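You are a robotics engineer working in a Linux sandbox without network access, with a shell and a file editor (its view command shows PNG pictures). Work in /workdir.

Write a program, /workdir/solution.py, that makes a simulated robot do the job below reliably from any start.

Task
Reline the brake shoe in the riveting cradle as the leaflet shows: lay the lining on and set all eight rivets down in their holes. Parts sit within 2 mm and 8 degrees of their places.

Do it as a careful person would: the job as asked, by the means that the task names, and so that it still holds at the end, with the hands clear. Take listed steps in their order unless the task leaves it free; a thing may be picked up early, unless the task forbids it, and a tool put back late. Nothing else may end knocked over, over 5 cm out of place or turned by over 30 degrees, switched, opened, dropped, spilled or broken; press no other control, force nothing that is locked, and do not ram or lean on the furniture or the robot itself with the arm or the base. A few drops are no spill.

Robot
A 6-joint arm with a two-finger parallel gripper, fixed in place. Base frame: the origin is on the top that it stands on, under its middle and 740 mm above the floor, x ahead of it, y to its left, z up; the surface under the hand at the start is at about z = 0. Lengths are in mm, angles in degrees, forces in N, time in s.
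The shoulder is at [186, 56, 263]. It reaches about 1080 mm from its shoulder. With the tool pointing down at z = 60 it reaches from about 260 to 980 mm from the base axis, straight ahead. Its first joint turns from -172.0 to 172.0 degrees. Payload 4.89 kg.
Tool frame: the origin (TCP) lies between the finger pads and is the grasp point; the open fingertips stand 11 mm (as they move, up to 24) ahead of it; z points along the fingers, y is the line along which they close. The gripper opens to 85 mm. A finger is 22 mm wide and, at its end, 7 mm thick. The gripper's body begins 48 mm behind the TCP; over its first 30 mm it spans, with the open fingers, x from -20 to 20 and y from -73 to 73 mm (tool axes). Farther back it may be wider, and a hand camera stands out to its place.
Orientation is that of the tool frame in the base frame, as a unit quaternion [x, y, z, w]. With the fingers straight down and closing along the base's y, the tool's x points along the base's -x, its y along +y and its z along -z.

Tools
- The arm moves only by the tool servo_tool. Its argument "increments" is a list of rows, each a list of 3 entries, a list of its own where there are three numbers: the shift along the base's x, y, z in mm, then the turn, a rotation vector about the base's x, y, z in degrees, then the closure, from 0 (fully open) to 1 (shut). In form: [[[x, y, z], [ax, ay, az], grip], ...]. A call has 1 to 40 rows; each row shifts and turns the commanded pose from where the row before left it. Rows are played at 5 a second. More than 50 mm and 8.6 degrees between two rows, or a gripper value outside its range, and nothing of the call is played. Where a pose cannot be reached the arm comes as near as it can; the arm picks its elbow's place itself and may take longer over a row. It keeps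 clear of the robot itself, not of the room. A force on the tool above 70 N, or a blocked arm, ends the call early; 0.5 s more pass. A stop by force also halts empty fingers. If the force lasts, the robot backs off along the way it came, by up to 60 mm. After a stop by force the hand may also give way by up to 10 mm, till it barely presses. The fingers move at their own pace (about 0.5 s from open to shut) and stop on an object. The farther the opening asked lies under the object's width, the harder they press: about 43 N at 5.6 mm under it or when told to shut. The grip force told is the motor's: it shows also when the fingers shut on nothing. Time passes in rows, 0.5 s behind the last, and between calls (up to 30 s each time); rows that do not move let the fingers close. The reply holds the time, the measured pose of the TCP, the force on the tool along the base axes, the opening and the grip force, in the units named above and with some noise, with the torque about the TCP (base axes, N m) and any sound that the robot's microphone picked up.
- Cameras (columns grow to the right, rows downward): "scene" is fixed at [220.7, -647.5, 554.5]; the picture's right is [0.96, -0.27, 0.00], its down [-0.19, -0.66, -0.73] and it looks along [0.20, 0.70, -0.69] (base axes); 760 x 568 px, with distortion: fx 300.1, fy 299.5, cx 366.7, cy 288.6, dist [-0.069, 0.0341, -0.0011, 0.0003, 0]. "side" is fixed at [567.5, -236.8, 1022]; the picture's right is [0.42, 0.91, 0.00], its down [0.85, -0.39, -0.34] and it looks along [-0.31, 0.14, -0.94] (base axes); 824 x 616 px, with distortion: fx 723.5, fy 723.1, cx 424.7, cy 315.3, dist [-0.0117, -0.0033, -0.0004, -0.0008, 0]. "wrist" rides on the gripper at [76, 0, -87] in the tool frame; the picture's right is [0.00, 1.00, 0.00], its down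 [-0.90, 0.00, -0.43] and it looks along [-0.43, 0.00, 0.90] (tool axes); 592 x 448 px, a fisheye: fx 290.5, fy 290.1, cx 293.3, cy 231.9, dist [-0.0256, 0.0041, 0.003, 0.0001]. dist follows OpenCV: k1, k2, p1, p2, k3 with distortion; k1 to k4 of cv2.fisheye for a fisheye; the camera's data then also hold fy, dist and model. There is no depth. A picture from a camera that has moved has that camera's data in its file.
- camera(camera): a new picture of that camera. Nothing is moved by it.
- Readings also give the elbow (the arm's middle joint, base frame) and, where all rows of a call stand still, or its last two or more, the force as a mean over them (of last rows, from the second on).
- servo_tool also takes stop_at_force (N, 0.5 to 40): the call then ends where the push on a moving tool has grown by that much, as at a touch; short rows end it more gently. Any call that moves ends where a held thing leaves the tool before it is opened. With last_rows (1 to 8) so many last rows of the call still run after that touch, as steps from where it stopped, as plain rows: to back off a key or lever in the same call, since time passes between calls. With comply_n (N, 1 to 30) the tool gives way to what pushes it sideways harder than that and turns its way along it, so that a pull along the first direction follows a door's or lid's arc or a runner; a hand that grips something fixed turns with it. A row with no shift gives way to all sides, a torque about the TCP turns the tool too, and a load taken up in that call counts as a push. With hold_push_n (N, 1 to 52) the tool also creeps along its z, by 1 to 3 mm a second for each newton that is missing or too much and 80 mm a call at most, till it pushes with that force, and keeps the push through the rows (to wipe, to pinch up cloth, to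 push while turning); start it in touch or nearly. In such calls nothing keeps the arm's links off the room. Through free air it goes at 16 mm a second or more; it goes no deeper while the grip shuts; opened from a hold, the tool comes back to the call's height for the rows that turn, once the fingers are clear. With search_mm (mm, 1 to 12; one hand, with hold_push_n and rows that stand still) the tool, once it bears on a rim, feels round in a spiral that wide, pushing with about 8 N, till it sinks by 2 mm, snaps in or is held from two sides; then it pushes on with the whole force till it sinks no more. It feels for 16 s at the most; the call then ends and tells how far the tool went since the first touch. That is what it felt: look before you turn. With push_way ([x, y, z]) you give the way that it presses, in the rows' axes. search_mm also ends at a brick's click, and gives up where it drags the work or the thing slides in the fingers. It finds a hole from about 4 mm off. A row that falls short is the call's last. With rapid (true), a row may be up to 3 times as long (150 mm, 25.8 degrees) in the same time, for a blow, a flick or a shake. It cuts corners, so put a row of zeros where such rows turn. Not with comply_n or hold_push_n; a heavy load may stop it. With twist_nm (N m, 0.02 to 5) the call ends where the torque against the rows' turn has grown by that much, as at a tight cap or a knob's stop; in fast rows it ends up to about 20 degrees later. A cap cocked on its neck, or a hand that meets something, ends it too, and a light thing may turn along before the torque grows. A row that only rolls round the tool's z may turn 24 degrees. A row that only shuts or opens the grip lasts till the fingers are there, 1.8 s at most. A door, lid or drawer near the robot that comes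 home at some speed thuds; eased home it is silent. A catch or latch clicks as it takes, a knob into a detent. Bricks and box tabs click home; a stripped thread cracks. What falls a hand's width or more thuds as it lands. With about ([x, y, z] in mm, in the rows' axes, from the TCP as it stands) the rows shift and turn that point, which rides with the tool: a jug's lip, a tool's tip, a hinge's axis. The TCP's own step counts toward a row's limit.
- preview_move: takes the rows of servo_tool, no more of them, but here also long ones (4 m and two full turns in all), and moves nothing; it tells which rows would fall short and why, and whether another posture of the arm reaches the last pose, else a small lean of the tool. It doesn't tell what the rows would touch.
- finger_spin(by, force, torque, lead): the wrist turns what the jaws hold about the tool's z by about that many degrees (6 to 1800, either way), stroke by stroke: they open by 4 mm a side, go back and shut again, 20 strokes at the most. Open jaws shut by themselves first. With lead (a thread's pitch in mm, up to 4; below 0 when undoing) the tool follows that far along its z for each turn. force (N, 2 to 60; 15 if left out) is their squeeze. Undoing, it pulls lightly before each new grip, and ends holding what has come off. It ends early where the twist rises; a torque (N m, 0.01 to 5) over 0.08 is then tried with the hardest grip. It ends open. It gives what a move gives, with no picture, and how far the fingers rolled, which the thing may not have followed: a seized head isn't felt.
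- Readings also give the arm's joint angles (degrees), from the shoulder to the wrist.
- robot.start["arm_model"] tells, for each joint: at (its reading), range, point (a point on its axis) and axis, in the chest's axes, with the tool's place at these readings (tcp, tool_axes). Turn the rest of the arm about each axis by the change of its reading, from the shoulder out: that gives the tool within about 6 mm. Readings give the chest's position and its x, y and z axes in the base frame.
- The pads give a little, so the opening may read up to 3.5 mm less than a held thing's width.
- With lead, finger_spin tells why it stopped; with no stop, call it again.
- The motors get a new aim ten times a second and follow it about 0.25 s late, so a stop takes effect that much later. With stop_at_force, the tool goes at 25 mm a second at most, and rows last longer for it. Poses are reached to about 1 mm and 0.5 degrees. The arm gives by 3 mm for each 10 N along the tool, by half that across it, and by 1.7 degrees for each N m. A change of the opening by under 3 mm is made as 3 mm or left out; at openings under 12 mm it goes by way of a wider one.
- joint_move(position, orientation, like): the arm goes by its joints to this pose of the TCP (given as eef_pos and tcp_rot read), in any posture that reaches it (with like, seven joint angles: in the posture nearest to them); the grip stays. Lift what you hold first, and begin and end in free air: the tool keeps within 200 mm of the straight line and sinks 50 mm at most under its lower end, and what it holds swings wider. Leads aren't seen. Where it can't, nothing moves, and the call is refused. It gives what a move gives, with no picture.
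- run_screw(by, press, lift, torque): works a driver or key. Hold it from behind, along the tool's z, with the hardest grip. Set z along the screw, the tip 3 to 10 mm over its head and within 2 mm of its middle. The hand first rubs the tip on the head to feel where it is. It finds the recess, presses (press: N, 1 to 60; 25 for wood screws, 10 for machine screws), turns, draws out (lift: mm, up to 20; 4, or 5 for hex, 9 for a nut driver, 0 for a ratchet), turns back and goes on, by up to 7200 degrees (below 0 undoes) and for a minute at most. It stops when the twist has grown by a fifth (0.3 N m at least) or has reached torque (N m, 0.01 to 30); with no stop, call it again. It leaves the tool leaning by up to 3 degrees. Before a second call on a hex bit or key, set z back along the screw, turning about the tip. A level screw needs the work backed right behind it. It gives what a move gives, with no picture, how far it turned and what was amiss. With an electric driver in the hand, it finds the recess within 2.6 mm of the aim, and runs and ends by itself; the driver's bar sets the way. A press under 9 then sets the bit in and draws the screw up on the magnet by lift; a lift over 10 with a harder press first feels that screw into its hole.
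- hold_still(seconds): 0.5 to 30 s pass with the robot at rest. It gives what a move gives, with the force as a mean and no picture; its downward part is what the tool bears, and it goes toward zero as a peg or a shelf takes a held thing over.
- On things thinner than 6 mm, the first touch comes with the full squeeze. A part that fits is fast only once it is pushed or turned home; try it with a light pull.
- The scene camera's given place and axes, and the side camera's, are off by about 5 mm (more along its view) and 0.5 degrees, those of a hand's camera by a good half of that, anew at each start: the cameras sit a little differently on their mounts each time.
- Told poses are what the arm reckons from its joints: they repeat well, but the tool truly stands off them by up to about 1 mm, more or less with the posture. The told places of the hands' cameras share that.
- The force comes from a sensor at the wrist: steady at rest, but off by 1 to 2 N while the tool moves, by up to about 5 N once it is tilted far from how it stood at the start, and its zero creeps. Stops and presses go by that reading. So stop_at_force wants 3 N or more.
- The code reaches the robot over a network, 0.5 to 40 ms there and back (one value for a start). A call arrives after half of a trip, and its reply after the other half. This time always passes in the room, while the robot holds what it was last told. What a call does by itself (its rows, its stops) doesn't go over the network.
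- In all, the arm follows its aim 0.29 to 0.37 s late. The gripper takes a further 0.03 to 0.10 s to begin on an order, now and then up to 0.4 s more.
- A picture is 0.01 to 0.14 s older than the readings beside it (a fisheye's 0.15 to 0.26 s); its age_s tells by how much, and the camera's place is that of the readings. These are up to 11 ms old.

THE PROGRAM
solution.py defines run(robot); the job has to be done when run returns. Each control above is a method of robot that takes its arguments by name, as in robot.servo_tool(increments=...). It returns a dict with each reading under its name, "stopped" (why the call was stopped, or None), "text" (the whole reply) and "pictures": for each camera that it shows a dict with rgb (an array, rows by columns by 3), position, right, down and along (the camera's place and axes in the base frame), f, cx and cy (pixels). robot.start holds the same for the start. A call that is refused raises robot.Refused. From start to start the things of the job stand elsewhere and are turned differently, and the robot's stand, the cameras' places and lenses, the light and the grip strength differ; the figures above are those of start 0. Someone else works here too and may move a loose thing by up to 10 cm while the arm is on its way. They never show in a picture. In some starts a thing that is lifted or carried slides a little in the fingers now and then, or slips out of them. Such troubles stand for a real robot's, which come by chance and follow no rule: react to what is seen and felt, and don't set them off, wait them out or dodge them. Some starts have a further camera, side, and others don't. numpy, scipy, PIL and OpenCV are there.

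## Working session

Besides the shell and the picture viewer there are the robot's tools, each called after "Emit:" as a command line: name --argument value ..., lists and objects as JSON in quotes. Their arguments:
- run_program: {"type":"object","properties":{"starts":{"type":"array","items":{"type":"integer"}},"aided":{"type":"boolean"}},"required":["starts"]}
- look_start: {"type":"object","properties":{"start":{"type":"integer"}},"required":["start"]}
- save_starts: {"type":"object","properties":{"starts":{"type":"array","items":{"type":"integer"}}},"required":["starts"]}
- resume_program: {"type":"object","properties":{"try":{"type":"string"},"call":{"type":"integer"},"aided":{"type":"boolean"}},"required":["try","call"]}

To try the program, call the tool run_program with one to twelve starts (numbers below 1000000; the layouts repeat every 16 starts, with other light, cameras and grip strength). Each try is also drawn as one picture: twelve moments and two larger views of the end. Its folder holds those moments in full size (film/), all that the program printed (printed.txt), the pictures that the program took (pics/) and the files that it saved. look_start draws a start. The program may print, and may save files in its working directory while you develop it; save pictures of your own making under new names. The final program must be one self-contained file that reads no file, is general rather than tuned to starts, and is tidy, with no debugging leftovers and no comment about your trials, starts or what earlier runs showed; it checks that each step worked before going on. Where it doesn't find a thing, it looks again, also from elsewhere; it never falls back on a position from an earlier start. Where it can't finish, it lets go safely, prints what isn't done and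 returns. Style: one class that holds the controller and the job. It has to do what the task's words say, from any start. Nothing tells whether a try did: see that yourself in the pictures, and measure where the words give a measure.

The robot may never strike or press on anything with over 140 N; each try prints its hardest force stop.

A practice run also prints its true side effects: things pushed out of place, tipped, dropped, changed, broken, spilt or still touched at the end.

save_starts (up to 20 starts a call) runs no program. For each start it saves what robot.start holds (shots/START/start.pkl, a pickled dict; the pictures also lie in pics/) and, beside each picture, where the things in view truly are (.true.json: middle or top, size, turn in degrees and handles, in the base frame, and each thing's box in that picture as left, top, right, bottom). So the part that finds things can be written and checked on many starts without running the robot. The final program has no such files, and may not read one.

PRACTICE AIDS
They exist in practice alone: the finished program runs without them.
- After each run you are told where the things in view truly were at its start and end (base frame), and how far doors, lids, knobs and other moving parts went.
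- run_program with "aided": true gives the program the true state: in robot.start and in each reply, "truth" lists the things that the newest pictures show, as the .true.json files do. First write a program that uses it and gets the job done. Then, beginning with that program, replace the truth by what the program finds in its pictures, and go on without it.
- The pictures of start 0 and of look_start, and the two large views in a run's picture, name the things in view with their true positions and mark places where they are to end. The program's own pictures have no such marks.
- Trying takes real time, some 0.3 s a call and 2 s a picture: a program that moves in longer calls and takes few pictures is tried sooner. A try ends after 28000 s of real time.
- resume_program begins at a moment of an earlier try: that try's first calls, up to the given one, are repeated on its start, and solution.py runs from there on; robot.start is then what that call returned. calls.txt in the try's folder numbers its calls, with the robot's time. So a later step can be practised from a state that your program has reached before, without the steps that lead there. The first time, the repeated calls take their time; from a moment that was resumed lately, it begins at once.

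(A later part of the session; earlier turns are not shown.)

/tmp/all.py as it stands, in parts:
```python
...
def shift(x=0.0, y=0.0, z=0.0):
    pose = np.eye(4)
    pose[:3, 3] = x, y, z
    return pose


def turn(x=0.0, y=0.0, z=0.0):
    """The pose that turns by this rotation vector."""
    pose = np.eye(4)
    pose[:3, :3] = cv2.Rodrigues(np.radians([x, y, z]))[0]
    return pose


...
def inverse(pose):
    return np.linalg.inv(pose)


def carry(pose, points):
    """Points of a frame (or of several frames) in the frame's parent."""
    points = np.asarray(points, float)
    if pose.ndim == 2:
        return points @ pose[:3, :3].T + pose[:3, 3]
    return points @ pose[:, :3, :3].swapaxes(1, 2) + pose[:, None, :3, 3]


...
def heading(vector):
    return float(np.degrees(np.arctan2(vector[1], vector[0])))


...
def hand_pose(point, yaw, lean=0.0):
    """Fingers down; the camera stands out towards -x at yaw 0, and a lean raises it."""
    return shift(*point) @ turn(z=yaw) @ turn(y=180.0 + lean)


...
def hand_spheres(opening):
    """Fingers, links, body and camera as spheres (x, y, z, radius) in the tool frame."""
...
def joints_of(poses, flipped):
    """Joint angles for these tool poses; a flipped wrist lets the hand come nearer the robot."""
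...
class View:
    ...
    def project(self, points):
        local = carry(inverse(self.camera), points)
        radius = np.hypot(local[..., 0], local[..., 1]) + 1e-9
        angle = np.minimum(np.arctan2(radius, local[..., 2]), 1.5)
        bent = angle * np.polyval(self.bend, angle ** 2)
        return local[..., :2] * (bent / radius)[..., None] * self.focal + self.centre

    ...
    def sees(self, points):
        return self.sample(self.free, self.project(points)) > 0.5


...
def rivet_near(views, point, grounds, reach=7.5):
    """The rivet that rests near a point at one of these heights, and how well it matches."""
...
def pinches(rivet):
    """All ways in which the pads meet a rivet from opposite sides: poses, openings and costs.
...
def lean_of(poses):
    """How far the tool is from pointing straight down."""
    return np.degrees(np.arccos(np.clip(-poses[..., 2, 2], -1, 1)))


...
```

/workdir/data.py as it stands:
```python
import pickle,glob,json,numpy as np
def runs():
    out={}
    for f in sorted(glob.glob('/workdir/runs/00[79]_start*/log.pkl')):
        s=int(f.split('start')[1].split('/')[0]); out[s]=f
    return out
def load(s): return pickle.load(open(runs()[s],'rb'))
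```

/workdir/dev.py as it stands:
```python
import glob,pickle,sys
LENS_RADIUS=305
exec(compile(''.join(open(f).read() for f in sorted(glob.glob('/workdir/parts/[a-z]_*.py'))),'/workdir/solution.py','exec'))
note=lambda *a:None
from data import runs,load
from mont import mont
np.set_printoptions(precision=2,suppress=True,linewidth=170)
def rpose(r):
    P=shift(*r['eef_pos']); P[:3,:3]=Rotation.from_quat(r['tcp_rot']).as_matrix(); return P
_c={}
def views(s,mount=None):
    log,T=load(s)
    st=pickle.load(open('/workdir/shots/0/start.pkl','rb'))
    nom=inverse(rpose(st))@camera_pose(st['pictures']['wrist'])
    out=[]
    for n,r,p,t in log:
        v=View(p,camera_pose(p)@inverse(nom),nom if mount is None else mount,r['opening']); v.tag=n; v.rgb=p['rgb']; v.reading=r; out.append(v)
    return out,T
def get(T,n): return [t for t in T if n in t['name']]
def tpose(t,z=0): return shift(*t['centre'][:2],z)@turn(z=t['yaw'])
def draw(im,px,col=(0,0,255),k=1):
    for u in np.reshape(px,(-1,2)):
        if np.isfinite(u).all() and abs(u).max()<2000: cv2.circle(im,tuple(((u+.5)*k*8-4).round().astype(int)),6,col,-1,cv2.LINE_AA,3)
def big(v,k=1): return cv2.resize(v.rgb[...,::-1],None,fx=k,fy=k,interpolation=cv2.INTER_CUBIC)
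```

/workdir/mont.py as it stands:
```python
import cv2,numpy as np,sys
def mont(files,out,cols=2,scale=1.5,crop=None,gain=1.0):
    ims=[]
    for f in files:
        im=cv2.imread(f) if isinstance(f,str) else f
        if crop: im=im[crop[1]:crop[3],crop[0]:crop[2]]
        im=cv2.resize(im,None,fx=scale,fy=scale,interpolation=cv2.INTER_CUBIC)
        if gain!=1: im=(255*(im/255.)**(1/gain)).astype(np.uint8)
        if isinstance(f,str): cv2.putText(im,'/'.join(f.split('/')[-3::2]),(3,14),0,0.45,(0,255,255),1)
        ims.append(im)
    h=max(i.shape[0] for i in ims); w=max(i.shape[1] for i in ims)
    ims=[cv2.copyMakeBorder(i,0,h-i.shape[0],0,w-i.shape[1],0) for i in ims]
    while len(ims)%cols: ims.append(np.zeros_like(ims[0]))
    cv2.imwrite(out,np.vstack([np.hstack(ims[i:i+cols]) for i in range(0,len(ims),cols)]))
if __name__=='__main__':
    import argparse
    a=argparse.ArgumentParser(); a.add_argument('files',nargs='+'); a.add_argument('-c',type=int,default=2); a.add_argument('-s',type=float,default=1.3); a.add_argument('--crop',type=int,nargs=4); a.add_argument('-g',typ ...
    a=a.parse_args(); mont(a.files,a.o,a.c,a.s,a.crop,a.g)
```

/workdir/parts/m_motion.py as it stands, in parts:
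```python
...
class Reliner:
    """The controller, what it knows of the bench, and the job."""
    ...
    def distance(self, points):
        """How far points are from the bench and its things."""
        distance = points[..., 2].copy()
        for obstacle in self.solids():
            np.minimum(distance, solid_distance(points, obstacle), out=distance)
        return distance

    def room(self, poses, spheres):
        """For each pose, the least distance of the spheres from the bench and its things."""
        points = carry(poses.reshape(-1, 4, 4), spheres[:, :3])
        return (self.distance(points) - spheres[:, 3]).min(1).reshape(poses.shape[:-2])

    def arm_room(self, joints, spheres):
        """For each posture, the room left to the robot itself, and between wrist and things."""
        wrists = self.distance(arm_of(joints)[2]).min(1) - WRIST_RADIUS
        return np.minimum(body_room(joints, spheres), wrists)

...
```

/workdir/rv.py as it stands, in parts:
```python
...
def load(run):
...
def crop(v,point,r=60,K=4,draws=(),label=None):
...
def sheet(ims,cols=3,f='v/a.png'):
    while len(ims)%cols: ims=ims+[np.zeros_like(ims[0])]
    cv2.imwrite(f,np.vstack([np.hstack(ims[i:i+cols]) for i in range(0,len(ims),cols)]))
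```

View /workdir/runs/030_start0/film.png

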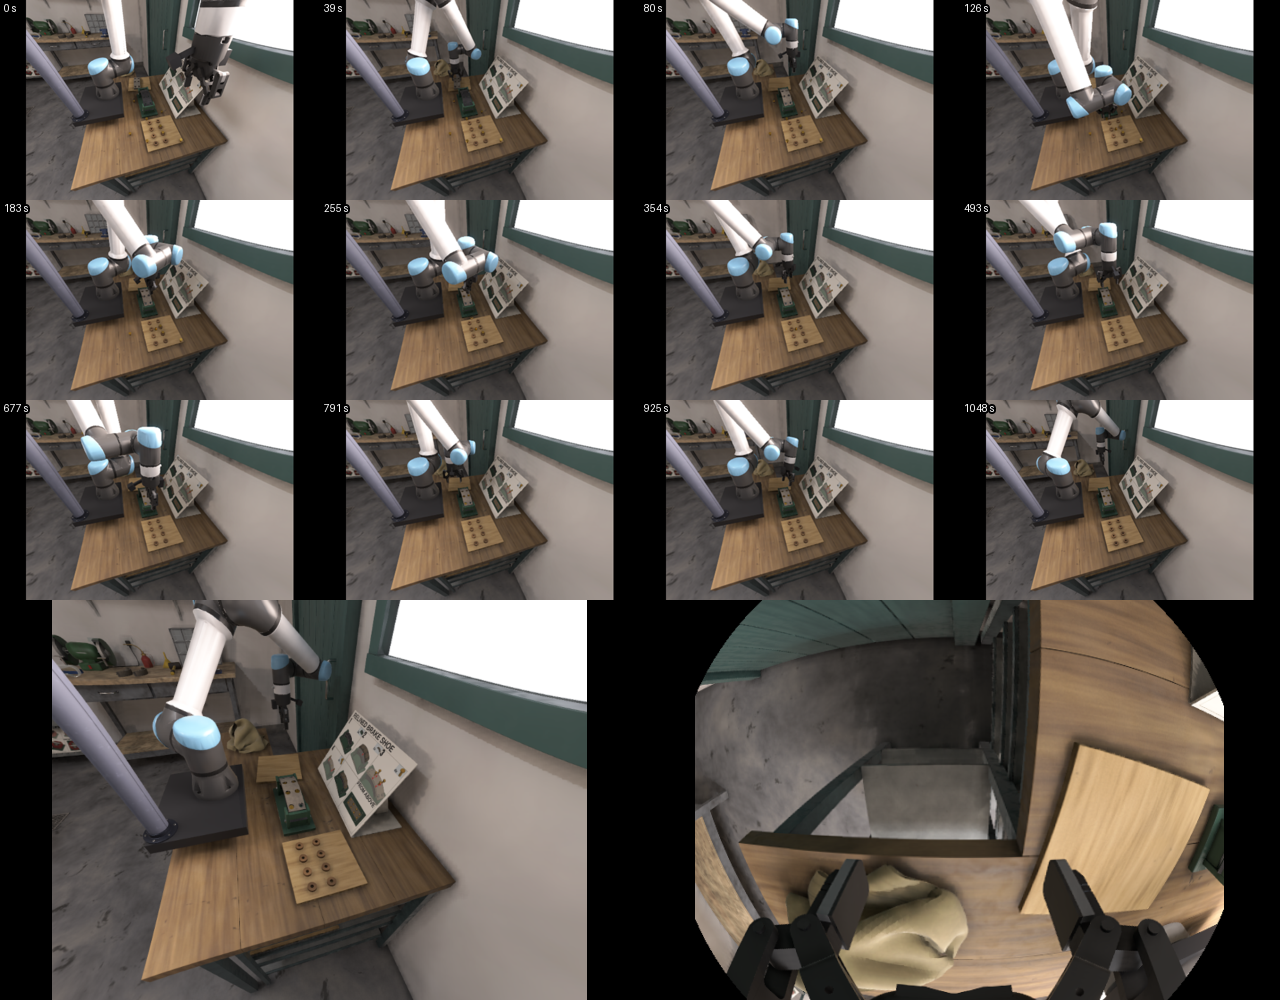

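```bash
cd /workdir && cat > t16.py <<'E'
import glob,re,os
for d in sorted(glob.glob('runs/0[12]*')+glob.glob('runs/03*')):
    if not os.path.exists(d+'/notes.txt'): continue
    L=open(d+'/notes.txt').read().split('\n')
    R={l.split()[0]:l for l in open(d+'/replies.txt')} if os.path.exists(d+'/replies.txt') else {}
    for i,l in enumerate(L):
        if 'TROUBLE a part slipped' in l and not any('DROP' in x for x in L[max(i-2,0):i]):
            c=l.split()[1]; r=R.get(c,''); prev=[x for x in L[:i] if re.search(r' (pick|take|set|aside|held) ',x)]
            st=re.search(r'stopped[^;]*',r); pos=re.search(r'eef_pos: \[[^]]*\]',r)
            p=prev[-1] if prev else ''
            print(d[5:],l.split()[0],c,'|',' '.join(p.split()[:8])[:52],'True' if ' True ' in p else '','|',r.split('|')[0][len(c)+11:][:40],'|',st[0][:60] if st else '',pos[0][9:] if pos else '')
E
python3 t16.py
```

```text
016_start16 79s c66 | 69s c60 #16 pick [251.6 -377.6 33.0] match  |  17 [41.7 339.2 73.3] {}  | stopped in row 9: the held thing left the tool [317.5, -231.2, 157.8]
016_start16 380s c312 | 378s c310 #72 set 6 depth 13.56 lining  |  7 [-0.1 5.7 -11.2] {'stop_at_force': 10 | stopped in row 4: the force on the tool changed by as much a [292.2, -170.1, 126.5]
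016_start16 404s c334 | 401s c332 #77 set 6 depth 13.07 lining  |  6 [-0.1 5.5 -10.8] {'stop_at_force': 10 | stopped in row 5: the force on the tool changed by as much a [295.8, -165.9, 124.8]
019_start0 160s c113 | 151s c107 #25 pick [282.2 -229.4 33.0] match  |  9 [43.6 117.0 72.6] {}  | stopped in row 9: the held thing left the tool [325.2, -112.7, 160.4]
019_start0 228s c167 | 224s c165 #33 held 0.21 [-0.8 0.2 -0.7]  |  20 [-47.6 283.2 -67.2] {}  | stopped in row 18: the held thing left the tool [283.8, 166.2, 94.6]
019_start0 361s c264 | 355s c260 #49 pick [349.2 -350.6 33.0] match  |  6 [0.0 0.0 35.0] {}  | stopped in row 6: the held thing left the tool [348.8, -350.8, 87.2]
019_start5 446s c306 | 440s c302 #51 pick [296.5 252.8 33.0] match  |  6 [0.0 0.0 35.0] {}  | stopped in row 6: the held thing left the tool [296.1, 253.6, 89.1]
023_start5 32s c23 |   |  6 [0.0 0.0 35.0] {}  | stopped in row 6: the held thing left the tool [293.1, 210.7, 99.5]
025_start11 366s c239 | 356s c233 #48 pick [437.8 102.4 8.4] match True |  20 [-343.4 211.4 17.9] {}  | stopped in row 11: the held thing left the tool [244.6, 296.2, 110.2]
025_start14 185s c132 | 179s c128 #29 pick [330.2 -224.9 33.0] match  |  6 [0.0 0.0 35.0] {}  | stopped in row 6: the held thing left the tool [330.2, -225.4, 87.4]
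025_start14 584s c384 | 578s c380 #85 pick [446.9 -104.0 8.4] match True |  6 [0.0 0.0 35.0] {}  | stopped in row 6: the held thing left the tool [437.6, -99.8, 65.6]
025_start2 444s c267 | 437s c263 #56 pick [286.9 -235.2 8.4] match True |  6 [0.0 0.0 35.0] {}  |  [286.2, -231.5, 66.5]
025_start7 38s c26 | 26s c18 #4 take (0 0 180) 6.17  |  8 [0.1 -230.0 -0.0] {}  | stopped in row 7: the held thing left the tool [309.6, 33.0, 156.6]
026_start0 288s c208 | 278s c202 #44 pick [427.7 -420.4 33.0] match  |  23 [-100.2 451.3 49.2] {}  | stopped in row 11: the held thing left the tool [351.7, -183.5, 188.4]
026_start11 121s c74 | 111s c68 #16 pick [531.0 -103.1 33.0] match  |  19 [-296.8 283.5 71.2] {}  | stopped in row 16: the held thing left the tool [266.8, 177.2, 160.2]
026_start11 1797s c1053 | 1790s c1049 #260 pick [177.9 127.2 9.2] match True |  6 [17.5 -19.3 23.4] {}  | stopped in row 6: the held thing left the tool [202.0, 97.1, 54.3]
026_start14 331s c228 | 330s c227 #48 set 5 depth 16.00 lining  |  4 [-0.2 -5.9 -12.9] {}  | stopped in row 3: the held thing left the tool [326.1, 123.4, 126.1]
026_start5 426s c274 | 415s c268 #55 pick [460.7 -141.5 8.4] match True |  16 [-142.2 340.0 16.9] {}  | stopped in row 12: the held thing left the tool [352.8, 146.7, 79.9]
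027_start36 114s c73 | 105s c67 #16 pick [291.8 -377.8 21.0] match  |  21 [2.1 438.9 83.1] {}  | stopped in row 8: the held thing left the tool [385.0, -171.6, 151.9]
027_start36 375s c253 | 364s c247 #49 pick [262.0 -329.1 33.0] match  |  25 [62.3 459.8 49.0] {}  | stopped in row 20: the held thing left the tool [323.8, 129.2, 152.3]
027_start37 253s c163 | 244s c157 #31 pick [320.2 -357.9 33.0] match  |  19 [7.3 386.4 49.4] {}  | stopped in row 4: the held thing left the tool [372.0, -250.6, 112.3]
027_start37 379s c242 | 363s c236 #46 pick [242.1 -455.6 8.4] match  |  40 [87.8 261.5 88.3] {}  | stopped in row 39: the held thing left the tool [329.9, -204.1, 144.7]
028_start45 118s c74 | 108s c68 #16 pick [355.6 -377.8 21.0] match  |  21 [-62.3 439.5 82.9] {}  | stopped in row 14: the held thing left the tool [359.0, 5.1, 193.6]
028_start46 40s c25 | 32s c20 #4 take (0 0 0) 4.71  |  6 [0.0 0.0 35.0] {}  | stopped in row 6: the held thing left the tool [303.2, 298.0, 97.6]
028_start50 230s c149 | 221s c143 #31 pick [169.7 -348.4 21.0] match  |  21 [156.5 377.9 60.0] {}  | stopped in row 9: the held thing left the tool [297.5, -195.7, 134.6]
029_start2 389s c243 | 383s c239 #47 pick [298.6 -339.0 20.4] match True |  6 [0.0 0.0 35.0] {}  | stopped in row 3: the held thing left the tool [305.1, -328.9, 58.3]
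029_start40 451s c295 | 439s c289 #61 pick [191.8 -454.6 21.0] match  |  24 [135.2 484.3 59.1] {}  | stopped in row 20: the held thing left the tool [326.6, 29.1, 179.7]
029_start6 966s c612 | 959s c608 #132 pick [150.6 -253.1 8.4] match True |  6 [0.0 0.0 35.0] {}  |  [165.7, -250.6, 62.7]
029_start6 1095s c696 | 1092s c694 #151 set 7 depth 15.25 lining  |  7 [0.0 6.2 -12.8] {'stop_at_force': 10} | stopped in row 6: the force on the tool changed by as much a [328.1, -149.5, 119.9]
030_start0 434s c291 | 420s c285 #61 pick [318.0 -312.9 12.0] match True |  33 [-21.1 496.3 -4.3] {}  | stopped in row 33: the held thing left the tool [304.9, 185.8, 80.5]
030_start27 528s c318 | 522s c314 #70 pick [307.3 30.2 8.4] match True |  6 [0.0 -0.0 35.0] {}  | stopped in row 4: the held thing left the tool [308.7, 15.8, 50.3]
030_start40 44s c25 | 36s c20 #4 take (0 0 0) 5.43  |  6 [0.0 0.0 35.0] {}  | stopped in row 6: the held thing left the tool [300.7, 189.2, 96.5]
030_start40 261s c160 | 254s c156 #35 pick [318.8 -166.2 91.1] match True |  6 [-13.3 -27.0 17.8] {}  | stopped in row 6: the held thing left the tool [308.3, -197.4, 129.3]
030_start40 408s c260 | 399s c254 #55 pick [191.7 -454.9 21.0] match  |  25 [102.2 483.2 59.4] {}  | stopped in row 10: the held thing left the tool [361.7, -200.1, 133.0]
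030_start5 45s c27 | 44s c25 #5 stopped: stopped in row 6:  |  5 [15.3 -54.3 57.3] {}  |  [308.3, 155.4, 155.0]
030_start5 636s c408 | 629s c404 #86 pick [210.9 -11.6 8.4] match True |  6 [6.4 -3.4 34.2] {}  | stopped in row 6: the held thing left the tool [216.3, -21.7, 63.2]
```

```bash
cd /workdir && for s in 1 5 14; do echo == $s; grep -v "TRUE\|true slide" runs/030_start$s/notes.txt | tail -n $([ $s = 1 ] && echo 110 || echo 45) | cut -c1-200 | head -n 45; done
```

```text
== 1
818s c544 #140 rivets ((0.83 (455 -200 7) 0.30))
818s c544 #140 TROUBLE a rivet lies where the fingers cannot take it
833s c553 #143 rivets ()
850s c562 #146 rivets ()
860s c571 #149 rivets ()
871s c580 #152 rivets ()
880s c589 #155 rivets ()
892s c598 #158 rivets ()
900s c607 #161 rivets ()
900s c607 #161 flip
931s c630 #168 leaflet 1.00
931s c630 #168 board 1.00 [325.1 -297.0]
931s c630 #168 board 1.00 [321.1 247.0]
931s c630 #168 rivets ()
951s c651 #175 leaflet 1.00
951s c651 #175 board 1.00 [325.1 -297.0]
951s c651 #175 board 1.00 [321.1 247.0]
951s c651 #175 rivets ((0.65 (452 -199 8) 0.20))
964s c660 #178 rivets ((0.79 (456 -199 5) 0.20))
964s c660 #178 TROUBLE a rivet lies where the fingers cannot take it
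979s c669 #181 rivets ((0.76 (456 -199 5) 0.10))
979s c669 #181 TROUBLE a rivet lies where the fingers cannot take it
995s c678 #184 rivets ((0.76 (455 -198 9) 0.20))
995s c678 #184 TROUBLE a rivet lies where the fingers cannot take it
1010s c687 #187 rivets ((0.78 (456 -198 7) 0.20) (0.34 (479 -181 89) 0.50))
1018s c690 #188 pick [478.9 -180.9 88.7] match 0.10 [-0.3 -0.7 0.0] [-0.0 -0.0 2.3] cost 26.88 lean 39.56 hold 28.48 [-25.1 19.8 150.8 203.8 112.9 151.4] False 25.00
1018s c690 #188 TROUBLE a rivet is not as it was seen
1029s c699 #191 rivets ((0.78 (455 -198 7) 0.20))
1029s c699 #191 TROUBLE a rivet lies where the fingers cannot take it
1042s c708 #194 rivets ((0.71 (455 -199 6) 0.20))
1042s c708 #194 TROUBLE a rivet lies where the fingers cannot take it
1056s c717 #197 rivets ((0.67 (455 -198 5) 0.10))
1056s c717 #197 TROUBLE a rivet lies where the fingers cannot take it
1070s c726 #200 rivets ((0.78 (456 -198 7) 0.20))
1070s c726 #200 TROUBLE a rivet lies where the fingers cannot take it
1086s c735 #203 rivets ((0.73 (456 -198 5) 0.10))
1086s c735 #203 TROUBLE a rivet lies where the fingers cannot take it
1100s c744 #206 rivets ()
1110s c753 #209 rivets ()
1120s c762 #212 rivets ()
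1133s c771 #215 rivets ()
1142s c780 #218 rivets ((0.75 (456 -199 7) 0.30) (0.34 (467 -191 72) 0.50))
1151s c789 #221 rivets ((0.78 (456 -199 8) 0.20))
1151s c789 #221 TROUBLE a rivet lies where the fingers cannot take it
1166s c798 #224 rivets ((0.81 (456 -199 5) 0.30))
== 5
886s c534 #126 rivets ((0.70 (219 -15 8) 0.20))
886s c534 #126 TROUBLE the arm finds no free way
903s c543 #129 rivets ((0.74 (218 -15 8) 0.20))
903s c543 #129 TROUBLE the arm finds no free way
925s c552 #132 rivets ((0.70 (219 -15 8) 0.20))
925s c552 #132 TROUBLE the arm finds no free way
940s c561 #135 rivets ((0.73 (218 -15 8) 0.20))
940s c561 #135 TROUBLE the arm finds no free way
962s c570 #138 rivets ((0.55 (219 -15 8) 0.20))
962s c570 #138 TROUBLE the arm finds no free way
984s c579 #141 rivets ((0.65 (219 -14 8) 0.20))
984s c579 #141 TROUBLE the arm finds no free way
1005s c588 #144 rivets ((0.64 (217 -15 8) 0.20))
1005s c588 #144 TROUBLE the arm finds no free way
1026s c597 #147 rivets ()
1038s c606 #150 rivets ((0.41 (220 -16 8) 0.80))
1058s c615 #153 rivets ((0.60 (219 -14 8) 0.20))
1058s c615 #153 TROUBLE the arm finds no free way
1080s c625 #156 rivets ((0.68 (219 -15 8) 0.20))
1080s c625 #156 TROUBLE the arm finds no free way
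1090s c634 #159 rivets ((0.75 (218 -15 8) 0.20))
1090s c634 #159 TROUBLE the arm finds no free way
1113s c644 #162 rivets ((0.48 (219 -14 8) 0.20))
1113s c644 #162 TROUBLE the arm finds no free way
1138s c653 #165 rivets ((0.61 (218 -15 8) 0.20))
1138s c653 #165 TROUBLE the arm finds no free way
1164s c663 #168 rivets ((0.70 (219 -14 8) 0.20))
1164s c663 #168 TROUBLE the arm finds no free way
1187s c673 #171 rivets ((0.75 (218 -16 4) 0.20))
1187s c673 #171 TROUBLE the arm finds no free way
1198s c682 #174 rivets ((0.71 (218 -15 8) 0.20))
1198s c682 #174 TROUBLE the arm finds no free way
1214s c691 #177 rivets ((0.73 (219 -15 8) 0.20))
1214s c691 #177 TROUBLE the arm finds no free way
1235s c700 #180 rivets ((0.73 (219 -15 8) 0.20))
1235s c700 #180 TROUBLE the arm finds no free way
1257s c709 #183 rivets ((0.63 (218 -14 8) 0.20))
1257s c709 #183 TROUBLE the arm finds no free way
1275s c718 #186 rivets ((0.72 (218 -15 8) 0.20))
1275s c718 #186 TROUBLE the arm finds no free way
1296s c727 #189 rivets ((0.70 (219 -15 8) 0.20))
1296s c727 #189 TROUBLE the arm finds no free way
1319s c736 #192 rivets ((0.76 (218 -16 4) 0.10))
1319s c736 #192 TROUBLE the arm finds no free way
1325s c739 #193 cpu 281.81
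== 14
533s c359 #80 push 0 left 0.68
536s c362 #81 seat 7 seated (0.41 1.00 1.00 0.00)
544s c368 #83 seat 0 seated (0.71 1.00 1.00 0.00)
544s c368 #83 seat 1 seated (0.64 1.00 1.00 0.00)
544s c368 #83 seat 2 seated (0.70 1.00 1.00 0.00)
544s c368 #83 seat 3 empty (0.63 0.00 0.00 0.00)
546s c371 #84 seat again 3 empty (0.54 0.00 0.33 0.00)
546s c371 #84 TROUBLE a rivet is not down in its hole
555s c380 #87 rivets ((0.76 (460 -42 8) 0.20))
555s c380 #87 TROUBLE a rivet lies where the fingers cannot take it
569s c389 #90 rivets ((0.73 (460 -42 8) 0.20))
569s c389 #90 TROUBLE a rivet lies where the fingers cannot take it
583s c398 #93 rivets ((0.71 (461 -42 4) -0.20))
583s c398 #93 TROUBLE a rivet lies where the fingers cannot take it
593s c404 #95 flip
605s c409 #96 rivets ((0.74 (460 -42 6) 0.00))
605s c409 #96 TROUBLE a rivet lies where the fingers cannot take it
620s c418 #99 rivets ((0.75 (460 -42 8) 0.30))
620s c418 #99 TROUBLE a rivet lies where the fingers cannot take it
631s c427 #102 rivets ((0.81 (460 -41 7) 0.00) (0.37 (469 -157 37) 0.50))
647s c436 #105 rivets ((0.70 (460 -42 11) 0.40))
647s c436 #105 TROUBLE a rivet lies where the fingers cannot take it
665s c445 #108 rivets ((0.73 (459 -42 9) 0.30))
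665s c445 #108 TROUBLE a rivet lies where the fingers cannot take it
678s c454 #111 rivets ((0.79 (460 -42 6) 0.00))
678s c454 #111 TROUBLE a rivet lies where the fingers cannot take it
690s c463 #114 rivets ((0.79 (460 -42 8) 0.20))
690s c463 #114 TROUBLE a rivet lies where the fingers cannot take it
704s c472 #117 rivets ((0.73 (459 -42 8) 0.20) (0.36 (481 -185 8) 0.20))
719s c481 #120 rivets ((0.67 (460 -44 8) 0.20))
719s c481 #120 TROUBLE a rivet lies where the fingers cannot take it
735s c490 #123 rivets ((0.77 (460 -42 8) 0.20))
735s c490 #123 TROUBLE a rivet lies where the fingers cannot take it
747s c499 #126 rivets ((0.79 (460 -42 8) 0.20))
747s c499 #126 TROUBLE a rivet lies where the fingers cannot take it
762s c508 #129 rivets ((0.75 (459 -42 9) 0.30) (0.36 (483 -187 8) 0.20))
776s c517 #132 rivets ((0.70 (459 -44 8) 0.20))
776s c517 #132 TROUBLE a rivet lies where the fingers cannot take it
794s c526 #135 rivets ((0.74 (460 -42 7) 0.20))
794s c526 #135 TROUBLE a rivet lies where the fingers cannot take it
804s c535 #138 rivets ((0.76 (460 -43 8) 0.20))
804s c535 #138 TROUBLE a rivet lies where the fingers cannot take it
819s c544 #141 rivets ((0.73 (461 -42 8) 0.20))
819s c544 #141 TROUBLE a rivet lies where the fingers cannot take it
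827s c547 #142 cpu 122.64
```

```bash
cd /workdir && cat > t17.py <<'E'
from rv import *
ims=[]
for run,idx,p in (('030_start14',(85,86,87),(458,-52,6)),('030_start1',(138,139,140),(455,-209,6)),('030_start7',(-4,-3,-2),(311,162,6)),('030_start5',(124,125,126),(224,-24,6))):
    vs,st=load(run); print(run,carry(inverse(st['leaflet']),p),heading(st['leaflet'][:3,0]),st['leaflet'][:3,3])
    L=st['leaflet']; foot=carry(L,np.array([(x,0,0) for x in range(-210,211,5)],float))
    for i in idx:
        v=vs[i if i>=0 else len(vs)+i]; ims.append(crop(v,p,50,3,[(v.project(foot),(0,0,255))],f'{run} {i}'))
sheet(ims,3)
E
python3 t17.py
```

```text
030_start14 [92.82 -2.76  6.  ] -93.00000000000003 [465.61  40.55   0.  ]
030_start1 [196.27   0.14   6.  ] -93.00000000000003 [465.14 -12.99   0.  ]
030_start7 [-175.45 -128.8     6.  ] -84.00000000000003 [457.43   0.97   0.  ]
030_start5 [ -82.61 -248.97    6.  ] -90.00000000000001 [ 472.97 -106.61    0.  ]
```

View /workdir/v/a.png

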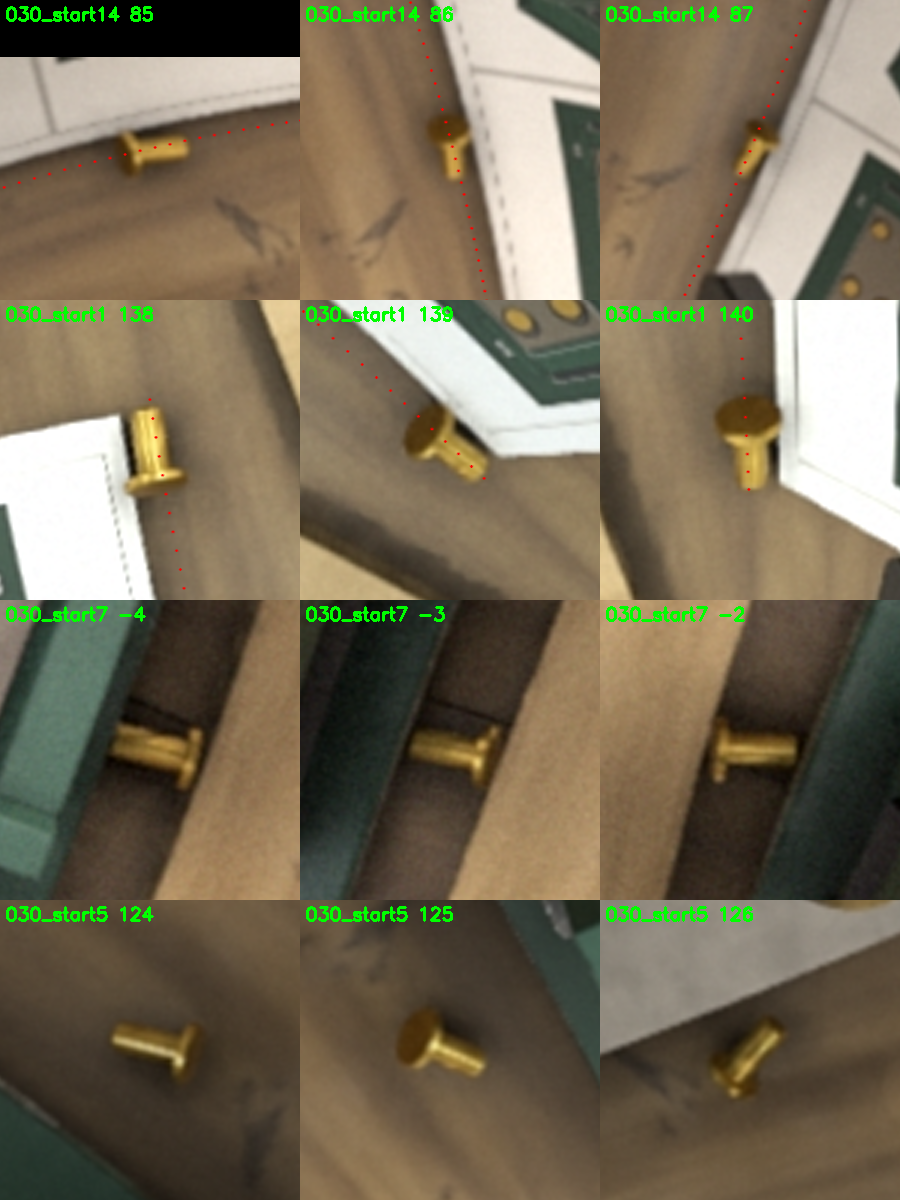

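```bash
cd /workdir && cat dev.py | head -20; cat > t18.py <<'E'
from rv import *
def state(run):
    vs,st=load(run); me=Reliner.__new__(Reliner); me.__dict__.update(st); me.rivets=[]; me.mishaps=[]; me.held=None; me.lap=0
    me.reading={'joint angles':[0,0,0,0,0,90,0],'opening':25}; me.opening=25; me.aim=hand_pose((300,0,200),0); me.seated=[False]*8
    return vs,me
if __name__=='__main__':
  for run,idx,p in (('030_start14',(85,86,87),(458,-52,6)),('030_start1',(138,139,140),(455,-209,6)),('030_start7',(-4,-3,-2),(311,162,6)),('030_start5',(124,125,126),(224,-24,6))):
    vs,me=state(run); V=[vs[i if i>=0 else len(vs)+i] for i in idx]
    R,sc=rivet_near(V,np.array(p,float),[0.0]); print(run,R[:3,3],R[:3,2],sc)
    g,o,c=pinches(R); room=np.zeros(len(g))
    for op in np.unique(o):
        t=o==op; room[t]=me.room(np.stack([g[t],g[t]@shift(z=-12),g[t]@shift(z=-30)],1),hand_spheres(op)).min(1)
    body=np.array([np.minimum(*[me.arm_room(joints_of(g@shift(z=z),f),hand_spheres(30)) for z in (0,-55)]) for f in (False,True)])
    print('  best room',room.max(),'of reachable',room[body.max(0)>-8].max(),' best body of free',body[:,room>.5].max(1) if (room>.5).any() else None)
    k=np.argsort(-np.minimum(room-.5,body.max(0)+8))[:6]
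    for i in k: print('   room %.1f'%room[i],body[:,i],'lean %.0f'%lean_of(g[i]),'open',o[i],'cost %.1f'%c[i],joints_of(g[i][None],body[1,i]>body[0,i])[0])
E
python3 t18.py
```

```text
import glob,pickle,sys
LENS_RADIUS=305
exec(compile(''.join(open(f).read() for f in sorted(glob.glob('/workdir/parts/[a-z]_*.py'))),'/workdir/solution.py','exec'))
note=lambda *a:None
from data import runs,load
from mont import mont
np.set_printoptions(precision=2,suppress=True,linewidth=170)
def rpose(r):
    P=shift(*r['eef_pos']); P[:3,:3]=Rotation.from_quat(r['tcp_rot']).as_matrix(); return P
_c={}
def views(s,mount=None):
    log,T=load(s)
    st=pickle.load(open('/workdir/shots/0/start.pkl','rb'))
    nom=inverse(rpose(st))@camera_pose(st['pictures']['wrist'])
    out=[]
    for n,r,p,t in log:
        v=View(p,camera_pose(p)@inverse(nom),nom if mount is None else mount,r['opening']); v.tag=n; v.rgb=p['rgb']; v.reading=r; out.append(v)
    return out,T
def get(T,n): return [t for t in T if n in t['name']]
def tpose(t,z=0): return shift(*t['centre'][:2],z)@turn(z=t['yaw'])
030_start14 [460.14 -42.13   8.4 ] [0.14 0.97 0.22] 0.7693166494016013
  best room -2.111669084020832 of reachable -2.111669084020832  best body of free None
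   room -2.1 [ 80.39 -25.36] lean 0 open 30.0 cost 3.6 [-27.21  25.37 141.42 166.79  90.   -18.9 ]
   room -2.2 [ 79.36 -23.85] lean 0 open 30.0 cost 1.8 [-27.57  25.3  141.63 166.93  90.   -34.26]
   room -2.4 [ 82.35 -18.74] lean 12 open 30.0 cost 3.1 [-35.33  23.96 141.03 159.48  79.33 -42.53]
   room -2.7 [ 80.4  -24.76] lean 0 open 30.0 cost 5.3 [-27.21  25.1  141.42 166.52  90.   -18.9 ]
   room -2.9 [ 80.4  -24.67] lean 0 open 30.0 cost 6.4 [-27.21  25.05 141.42 166.47  90.   -18.9 ]
   room -2.9 [ 83.21 -20.  ] lean 12 open 27.0 cost 3.4 [-35.03  23.95 140.86 159.35  79.3  -27.23]
030_start1 [ 454.73 -198.01    8.4 ] [-0.05  0.97  0.22] 0.7748297914723453
  best room -3.258529872780315 of reachable -3.258529872780315  best body of free None
   room -3.3 [114.4   28.55] lean 12 open 27.0 cost 3.4 [-50.46  27.57 128.86 146.74  82.89 -54.04]
   room -3.3 [114.37  28.59] lean 12 open 27.0 cost 3.4 [-50.46  27.58 128.86 146.76  82.89 -54.04]
   room -3.3 [114.35  28.63] lean 12 open 27.0 cost 3.4 [-50.46  27.59 128.86 146.76  82.89 -54.04]
   room -3.4 [119.6   61.59] lean 12 open 27.0 cost 4.0 [-52.77  27.26 133.29 155.28  79.21 -56.26]
   room -3.5 [108.28   8.77] lean 0 open 30.0 cost 6.4 [-45.91  27.68 134.15 161.84  90.   -48.89]
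   room -3.5 [106.89   8.24] lean 0 open 30.0 cost 3.6 [-45.91  27.95 134.15 162.11  90.   -48.89]
030_start7 [309.11 172.12   8.4 ] [-0.14  0.97  0.22] 0.7802476564046751
  best room 0.3583648941347164 of reachable 0.3583648941347164  best body of free None
   room 0.4 [90.26  5.65] lean 48 open 21.0 cost 3.2 [ 38.7   32.79 136.04 139.49 129.86 -48.75]
   room -0.3 [ 80.29 -15.8 ] lean 24 open 21.0 cost 1.7 [ 22.34  22.34 141.44 146.58 107.   121.63]
   room -0.3 [ 80.29 -15.8 ] lean 24 open 21.0 cost 1.7 [ 22.34  22.34 141.44 146.58 107.   -58.37]
   room -0.4 [51.36 27.99] lean 24 open 21.0 cost 0.0 [ 26.95  23.88 147.23 163.   112.67 110.29]
   room -0.4 [51.36 27.99] lean 24 open 21.0 cost 0.0 [ 26.95  23.88 147.23 163.   112.67 -69.71]
   room -0.5 [91.49  4.61] lean 48 open 21.0 cost 3.2 [ 38.81  32.64 135.94 139.16 129.81 -48.62]
030_start5 [219.11 -15.08   8.4 ] [-0.44  0.87  0.22] 0.6889314961702474
  best room 4.93439482504839 of reachable -0.49969035590741484  best body of free [-80.13 -21.77]
   room -0.5 [-105.89   -6.68] lean 12 open 27.0 cost 3.5 [-71.35  28.45 148.49 -14.22 -85.56 -98.56]
   room -0.8 [-106.69   -6.82] lean 12 open 27.0 cost 3.5 [-71.39  28.53 148.5  -14.12 -85.56 -98.6 ]
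   room -0.8 [-112.5    -9.49] lean 12 open 27.0 cost 3.2 [-72.72  28.54 148.9  -13.82 -85.82 -99.91]
   room -1.0 [-107.32   -6.92] lean 12 open 27.0 cost 3.5 [-71.42  28.59 148.51 -14.06 -85.57 -98.63]
   room -1.1 [-123.7     0.25] lean 12 open 30.0 cost 7.9 [ -38.54   23.81  146.76   -8.31 -101.95  114.56]
   room -1.1 [-112.5    -9.64] lean 12 open 27.0 cost 3.2 [-72.76  28.62 148.92 -13.72 -85.83 -99.95]
```

```bash
cd /workdir && cat > t19.py <<'E'
"""the leaflet's estimate against the truth"""
from rv import *
import re,json
for d in sorted(glob.glob('runs/030_*')+glob.glob('runs/029_*')):
    vs,st=load(d[5:]); L=st['leaflet']
    T=[t for i in range(0,8) for t in (pickle.load(open(d+'/views.pkl','rb'))[0][i][4] or []) if t['name'].endswith('leaflet')] if 0 else None
    V=pickle.load(open(d+'/views.pkl','rb'))[0]
    t=[t for v in V[:8] for t in (v[4] or []) if t['name'].endswith('leaflet')][0]
    P=shift(*t['centre'][:2],0)@turn(z=t['yaw']); E=inverse(P)@L
    print(d[5:],E[:2,3],'%.1f'%heading(E[:3,0]),t.get('size'))
E
python3 t19.py
```

```text
029_start11 [   2.32 -103.35] -0.0 [420.0, 193.0, 265.0]
029_start13 [   0.57 -102.23] 1.0 [420.0, 193.0, 265.0]
029_start15 [ -1.09 -98.99] -1.0 [420.0, 193.0, 265.0]
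029_start2 [ -1.09 -98.14] -0.0 [420.0, 193.0, 265.0]
029_start3 [ -0.42 -99.69] -1.0 [420.0, 193.0, 265.0]
029_start40 [  3.69 -97.38] -0.0 [420.0, 193.0, 265.0]
029_start6 [   2.42 -105.23] -0.0 [420.0, 193.0, 265.0]
029_start9 [   2.33 -102.14] -0.0 [420.0, 193.0, 265.0]
030_start0 [  2.21 -96.36] -1.0 [420.0, 193.0, 265.0]
030_start1 [   3.43 -103.83] -0.0 [420.0, 193.0, 265.0]
030_start10 [ -1.55 -98.37] -0.0 [420.0, 193.0, 265.0]
030_start12 [   2.76 -105.04] -0.0 [420.0, 193.0, 265.0]
030_start14 [   2.86 -103.38] -0.0 [420.0, 193.0, 265.0]
030_start27 [  0.51 -99.98] -0.0 [420.0, 193.0, 265.0]
030_start4 [   0.56 -100.61] 1.0 [420.0, 193.0, 265.0]
030_start40 [  3.56 -97.15] -0.0 [420.0, 193.0, 265.0]
030_start5 [   1.39 -102.02] 1.0 [420.0, 193.0, 265.0]
030_start6 [   2.43 -105.2 ] -0.0 [420.0, 193.0, 265.0]
030_start7 [   0.56 -100.17] -0.0 [420.0, 193.0, 265.0]
030_start8 [   3.19 -105.32] -0.0 [420.0, 193.0, 265.0]
```

```bash
cd /workdir && cat > t20.py <<'E'
from t18 import *
for run,idx,p in (('030_start7',(-4,-3,-2),(311,162,6)),('030_start5',(124,125,126),(224,-24,6))):
    vs,me=state(run); V=[vs[i if i>=0 else len(vs)+i] for i in idx]
    R,sc=rivet_near(V,np.array(p,float),[0.0]); print(run,R[:3,3],R[:3,2],sc,[b[0][:2,3] for b in me.boards])
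    g,o,c=pinches(R); room=np.zeros(len(g))
    for op in np.unique(o):
        t=o==op; room[t]=me.room(np.stack([g[t],g[t]@shift(z=-12),g[t]@shift(z=-30)],1),hand_spheres(op)).min(1)
    body=np.array([np.minimum(*[me.arm_room(joints_of(g@shift(z=z),f),hand_spheres(30)) for z in (0,-55)]) for f in (False,True)])
    k=np.argsort(-np.minimum(room-.5,body.max(0)+8))[:40:2]
    for i in k:
        S=hand_spheres(o[i]); pts=carry(g[i],S[:,:3]); d=me.distance(pts)-S[:,3]; j=d.argmin()
        print('   room %.1f'%room[i],body[:,i],'lean %.0f'%lean_of(g[i]),'open',o[i],'cost %.1f'%c[i],S[j],pts[j])
    print('reachable, by room',[(t,int(((room>t)&(body.max(0)>-8)).sum()),int(((room>t)&(body.max(0)>0)).sum())) for t in (0,-1,-2,-3,-4)])
E
python3 t20.py
```

```text
030_start7 [309.11 172.12   8.4 ] [-0.14  0.97  0.22] 0.7802476564046751 [array([ 314.14, -235.08]), array([314.37, 284.91])]
   room 0.4 [90.26  5.65] lean 48 open 21.0 cost 3.2 [-11.    10.5   24.29   0.  ] [300.21 160.4    0.36]
   room -0.3 [ 80.29 -15.8 ] lean 24 open 21.0 cost 1.7 [-11.    18.    24.29   0.  ] [291.28 175.17   4.43]
   room -0.4 [51.36 27.99] lean 24 open 21.0 cost 0.0 [-11.   -18.    14.29   0.  ] [326.27 179.16  11.62]
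   room -0.6 [88.72  6.95] lean 48 open 21.0 cost 3.2 [-11.    10.5   24.29   0.  ] [300.37 159.3   -0.65]
   room -0.7 [51.63 28.39] lean 24 open 21.0 cost 0.0 [-11.   -18.    24.29   0.  ] [326.79 175.62   3.58]
   room -0.7 [ 80.7  -15.58] lean 24 open 21.0 cost 1.7 [-11.    18.    24.29   0.  ] [291.46 175.62   5.53]
   room -0.7 [ 79.77 -16.04] lean 24 open 21.0 cost 1.7 [-11.   -18.    24.29   0.  ] [326.49 169.65  -0.72]
   room -0.7 [80.99 18.99] lean 36 open 21.0 cost 0.0 [11.   10.5  14.29  0.  ] [318.66 179.38  11.27]
   room -0.8 [24.21 53.3 ] lean 12 open 21.0 cost 1.7 [ 11.   -18.    24.29   0.  ] [292.07 175.67   2.06]
   room -0.9 [40.5  28.08] lean 12 open 24.0 cost 7.9 [-11.    19.5   24.14   0.  ] [290.45 175.79   2.73]
   room -1.0 [40.12 28.19] lean 12 open 24.0 cost 8.7 [-11.    19.5   24.14   0.  ] [326.6  149.02   4.57]
   room -1.0 [24.35 53.76] lean 12 open 21.0 cost 1.7 [ 11.   -18.    24.29   0.  ] [292.03 175.92   3.23]
   room -1.0 [25.14 51.32] lean 12 open 21.0 cost 0.0 [-11.   -18.    24.29   0.  ] [326.74 175.94   1.53]
   room -1.0 [ 3.12 74.15] lean 0 open 21.0 cost 0.0 [11.   18.   24.29  0.  ] [326.74 175.94   1.89]
   room -1.1 [ 2.78 83.98] lean 12 open 21.0 cost 0.9 [-11.    18.    24.29   0.  ] [292.53 175.97   1.77]
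   room -1.1 [113.66 -53.09] lean 36 open 21.0 cost 2.4 [-11.   -10.5   14.29   0.  ] [321.24 176.     9.76]
   room -1.1 [45.82 15.57] lean 12 open 21.0 cost 1.0 [11.   18.   14.29  0.  ] [327.4  176.04   9.28]
   room -1.1 [50.66 29.73] lean 24 open 21.0 cost 1.5 [ 11.   -18.    14.29   0.  ] [291.62 178.78  10.88]
   room -1.1 [-18.97  75.28] lean 12 open 21.0 cost 1.4 [-11.    18.    24.29   0.  ] [292.55 170.4   -1.15]
   room -1.2 [-19.23  76.39] lean 12 open 21.0 cost 1.5 [-11.    18.    24.29   0.  ] [292.89 176.36   1.17]
reachable, by room [(0, 1, 1), (-1, 21, 21), (-2, 155, 155), (-3, 451, 451), (-4, 974, 974)]
030_start5 [219.11 -15.08   8.4 ] [-0.44  0.87  0.22] 0.6889314961702474 [array([ 313.35, -336.9 ]), array([311.8, 208.6])]
   room -0.5 [-105.89   -6.68] lean 12 open 27.0 cost 3.5 [-11.    21.    23.95   0.  ] [229.82 -43.85  -0.5 ]
   room -0.8 [-112.5    -9.49] lean 12 open 27.0 cost 3.2 [-11.    21.    23.95   0.  ] [227.12 -45.14  -0.8 ]
   room -1.1 [-123.7     0.25] lean 12 open 30.0 cost 7.9 [-11.    22.5   23.73   0.  ] [218.92  -1.4   -1.07]
   room -1.2 [-122.02   -1.53] lean 12 open 30.0 cost 10.5 [-11.    22.5   23.73   0.  ] [216.45  -2.7   -1.25]
   room -1.7 [-108.44   -6.82] lean 12 open 27.0 cost 4.1 [-11.    21.    23.95   0.  ] [229.83 -43.6   -1.67]
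   room -1.8 [-95.35   2.91] lean 12 open 30.0 cost 7.9 [-11.    22.5   23.73   0.  ] [222.45   0.34  -1.79]
   room -1.9 [-185.89    6.71] lean 24 open 21.0 cost 2.4 [-11.   -18.    24.29   0.  ] [226.13  -1.93  -1.95]
   room -2.0 [-109.93   -6.97] lean 12 open 27.0 cost 4.2 [-11.    21.    23.95   0.  ] [229.73 -43.58  -1.98]
   room -2.1 [-59.04  -8.49] lean 24 open 21.0 cost 4.8 [-11.    18.    24.29   0.  ] [231.43  -5.89  -2.12]
   room -2.3 [-112.5    -9.79] lean 12 open 27.0 cost 3.8 [-11.    21.    23.95   0.  ] [227.03 -44.86  -2.29]
   room -2.4 [-112.5    -1.57] lean 12 open 30.0 cost 5.8 [-11.    22.5   23.73   0.  ] [216.31  -2.91  -2.42]
   room -2.5 [-112.5    -9.91] lean 12 open 27.0 cost 3.3 [-11.    21.    23.95   0.  ] [226.96 -44.84  -2.5 ]
   room -2.5 [-139.39    0.19] lean 12 open 30.0 cost 5.7 [-11.    22.5   23.73   0.  ] [218.75  -1.66  -2.54]
   room -2.6 [-112.5   -10.85] lean 12 open 30.0 cost 7.6 [ 10.  58. -68.  10.] [272.58 -74.58  86.97]
   room -2.7 [-79.42   8.64] lean 12 open 30.0 cost 12.6 [-46. -12. -89.  11.] [283.21  -7.14 104.7 ]
   room -2.8 [-79.18   8.61] lean 12 open 30.0 cost 12.2 [-46. -12. -89.  11.] [283.43  -7.03 104.57]
   room -3.0 [-135.56    0.37] lean 12 open 30.0 cost 4.0 [-11.    22.5   23.73   0.  ] [218.96  -1.6   -2.96]
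   room -3.0 [-89.22  -6.63] lean 12 open 30.0 cost 5.5 [-11.    22.5   23.73   0.  ] [244.44  -7.04  -3.04]
   room -3.1 [-76.33   9.11] lean 12 open 30.0 cost 12.6 [-46. -12. -89.  11.] [286.06  -5.73 103.95]
   room -3.1 [-112.5    -7.07] lean 12 open 27.0 cost 4.2 [-11.    21.    23.95   0.  ] [229.81 -43.22  -3.13]
reachable, by room [(0, 0, 0), (-1, 2, 0), (-2, 11, 4), (-3, 21, 12), (-4, 59, 29)]
```

```bash
cd /workdir && cat > t17.py <<'E'
from rv import *
vs,st=load('030_start0'); C=st['cradle']; p=carry(C,(-10.8,14.4,25.6-98))
V=pickle.load(open('runs/030_start0/views.pkl','rb'))[0]
cand=[]
for i,(pic,h,o,t,tr) in enumerate(V):
    e=carry(inverse(C),(h@st['mount'])[:3,3])+(0,0,98); sl=np.degrees(np.arctan2(e[1]-14,e[2]-25)); d=np.linalg.norm(e-(-10,14,25))
    if i>35 and d<300 and vs[i].sees(p[None])[0]: cand.append((sl,i,d))
cand.sort(); print(cand[:4],cand[-8:])
sheet([crop(vs[i],p,75,2,[],f'{i} {sl:.0f}') for sl,i,d in cand[:3]+cand[-9:]],4)
E
python3 t17.py
```

```text
[(np.float64(-39.87685407809938), 94, np.float64(286.65063236474464)), (np.float64(-39.79795138655416), 153, np.float64(268.221667372519)), (np.float64(-39.63198277684843), 95, np.float64(244.41412739861786)), (np.float64(-39.628955166644694), 209, np.float64(253.88505553676205))] [(np.float64(27.155842928067482), 97, np.float64(258.86721691819974)), (np.float64(27.363822056715783), 156, np.float64(237.2578126712429)), (np.float64(30.55624338062683), 54, np.float64(244.40920110672135)), (np.float64(32.65173164272093), 195, np.float64(233.33892005526772)), (np.float64(35.23291880160969), 103, np.float64(239.24888812703807)), (np.float64(36.61374295661165), 104, np.float64(266.0249205953078)), (np.float64(43.96273806701786), 144, np.float64(262.1900595371127)), (np.float64(47.90621254352371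), 201, np.float64(294.55041774666756))]
```

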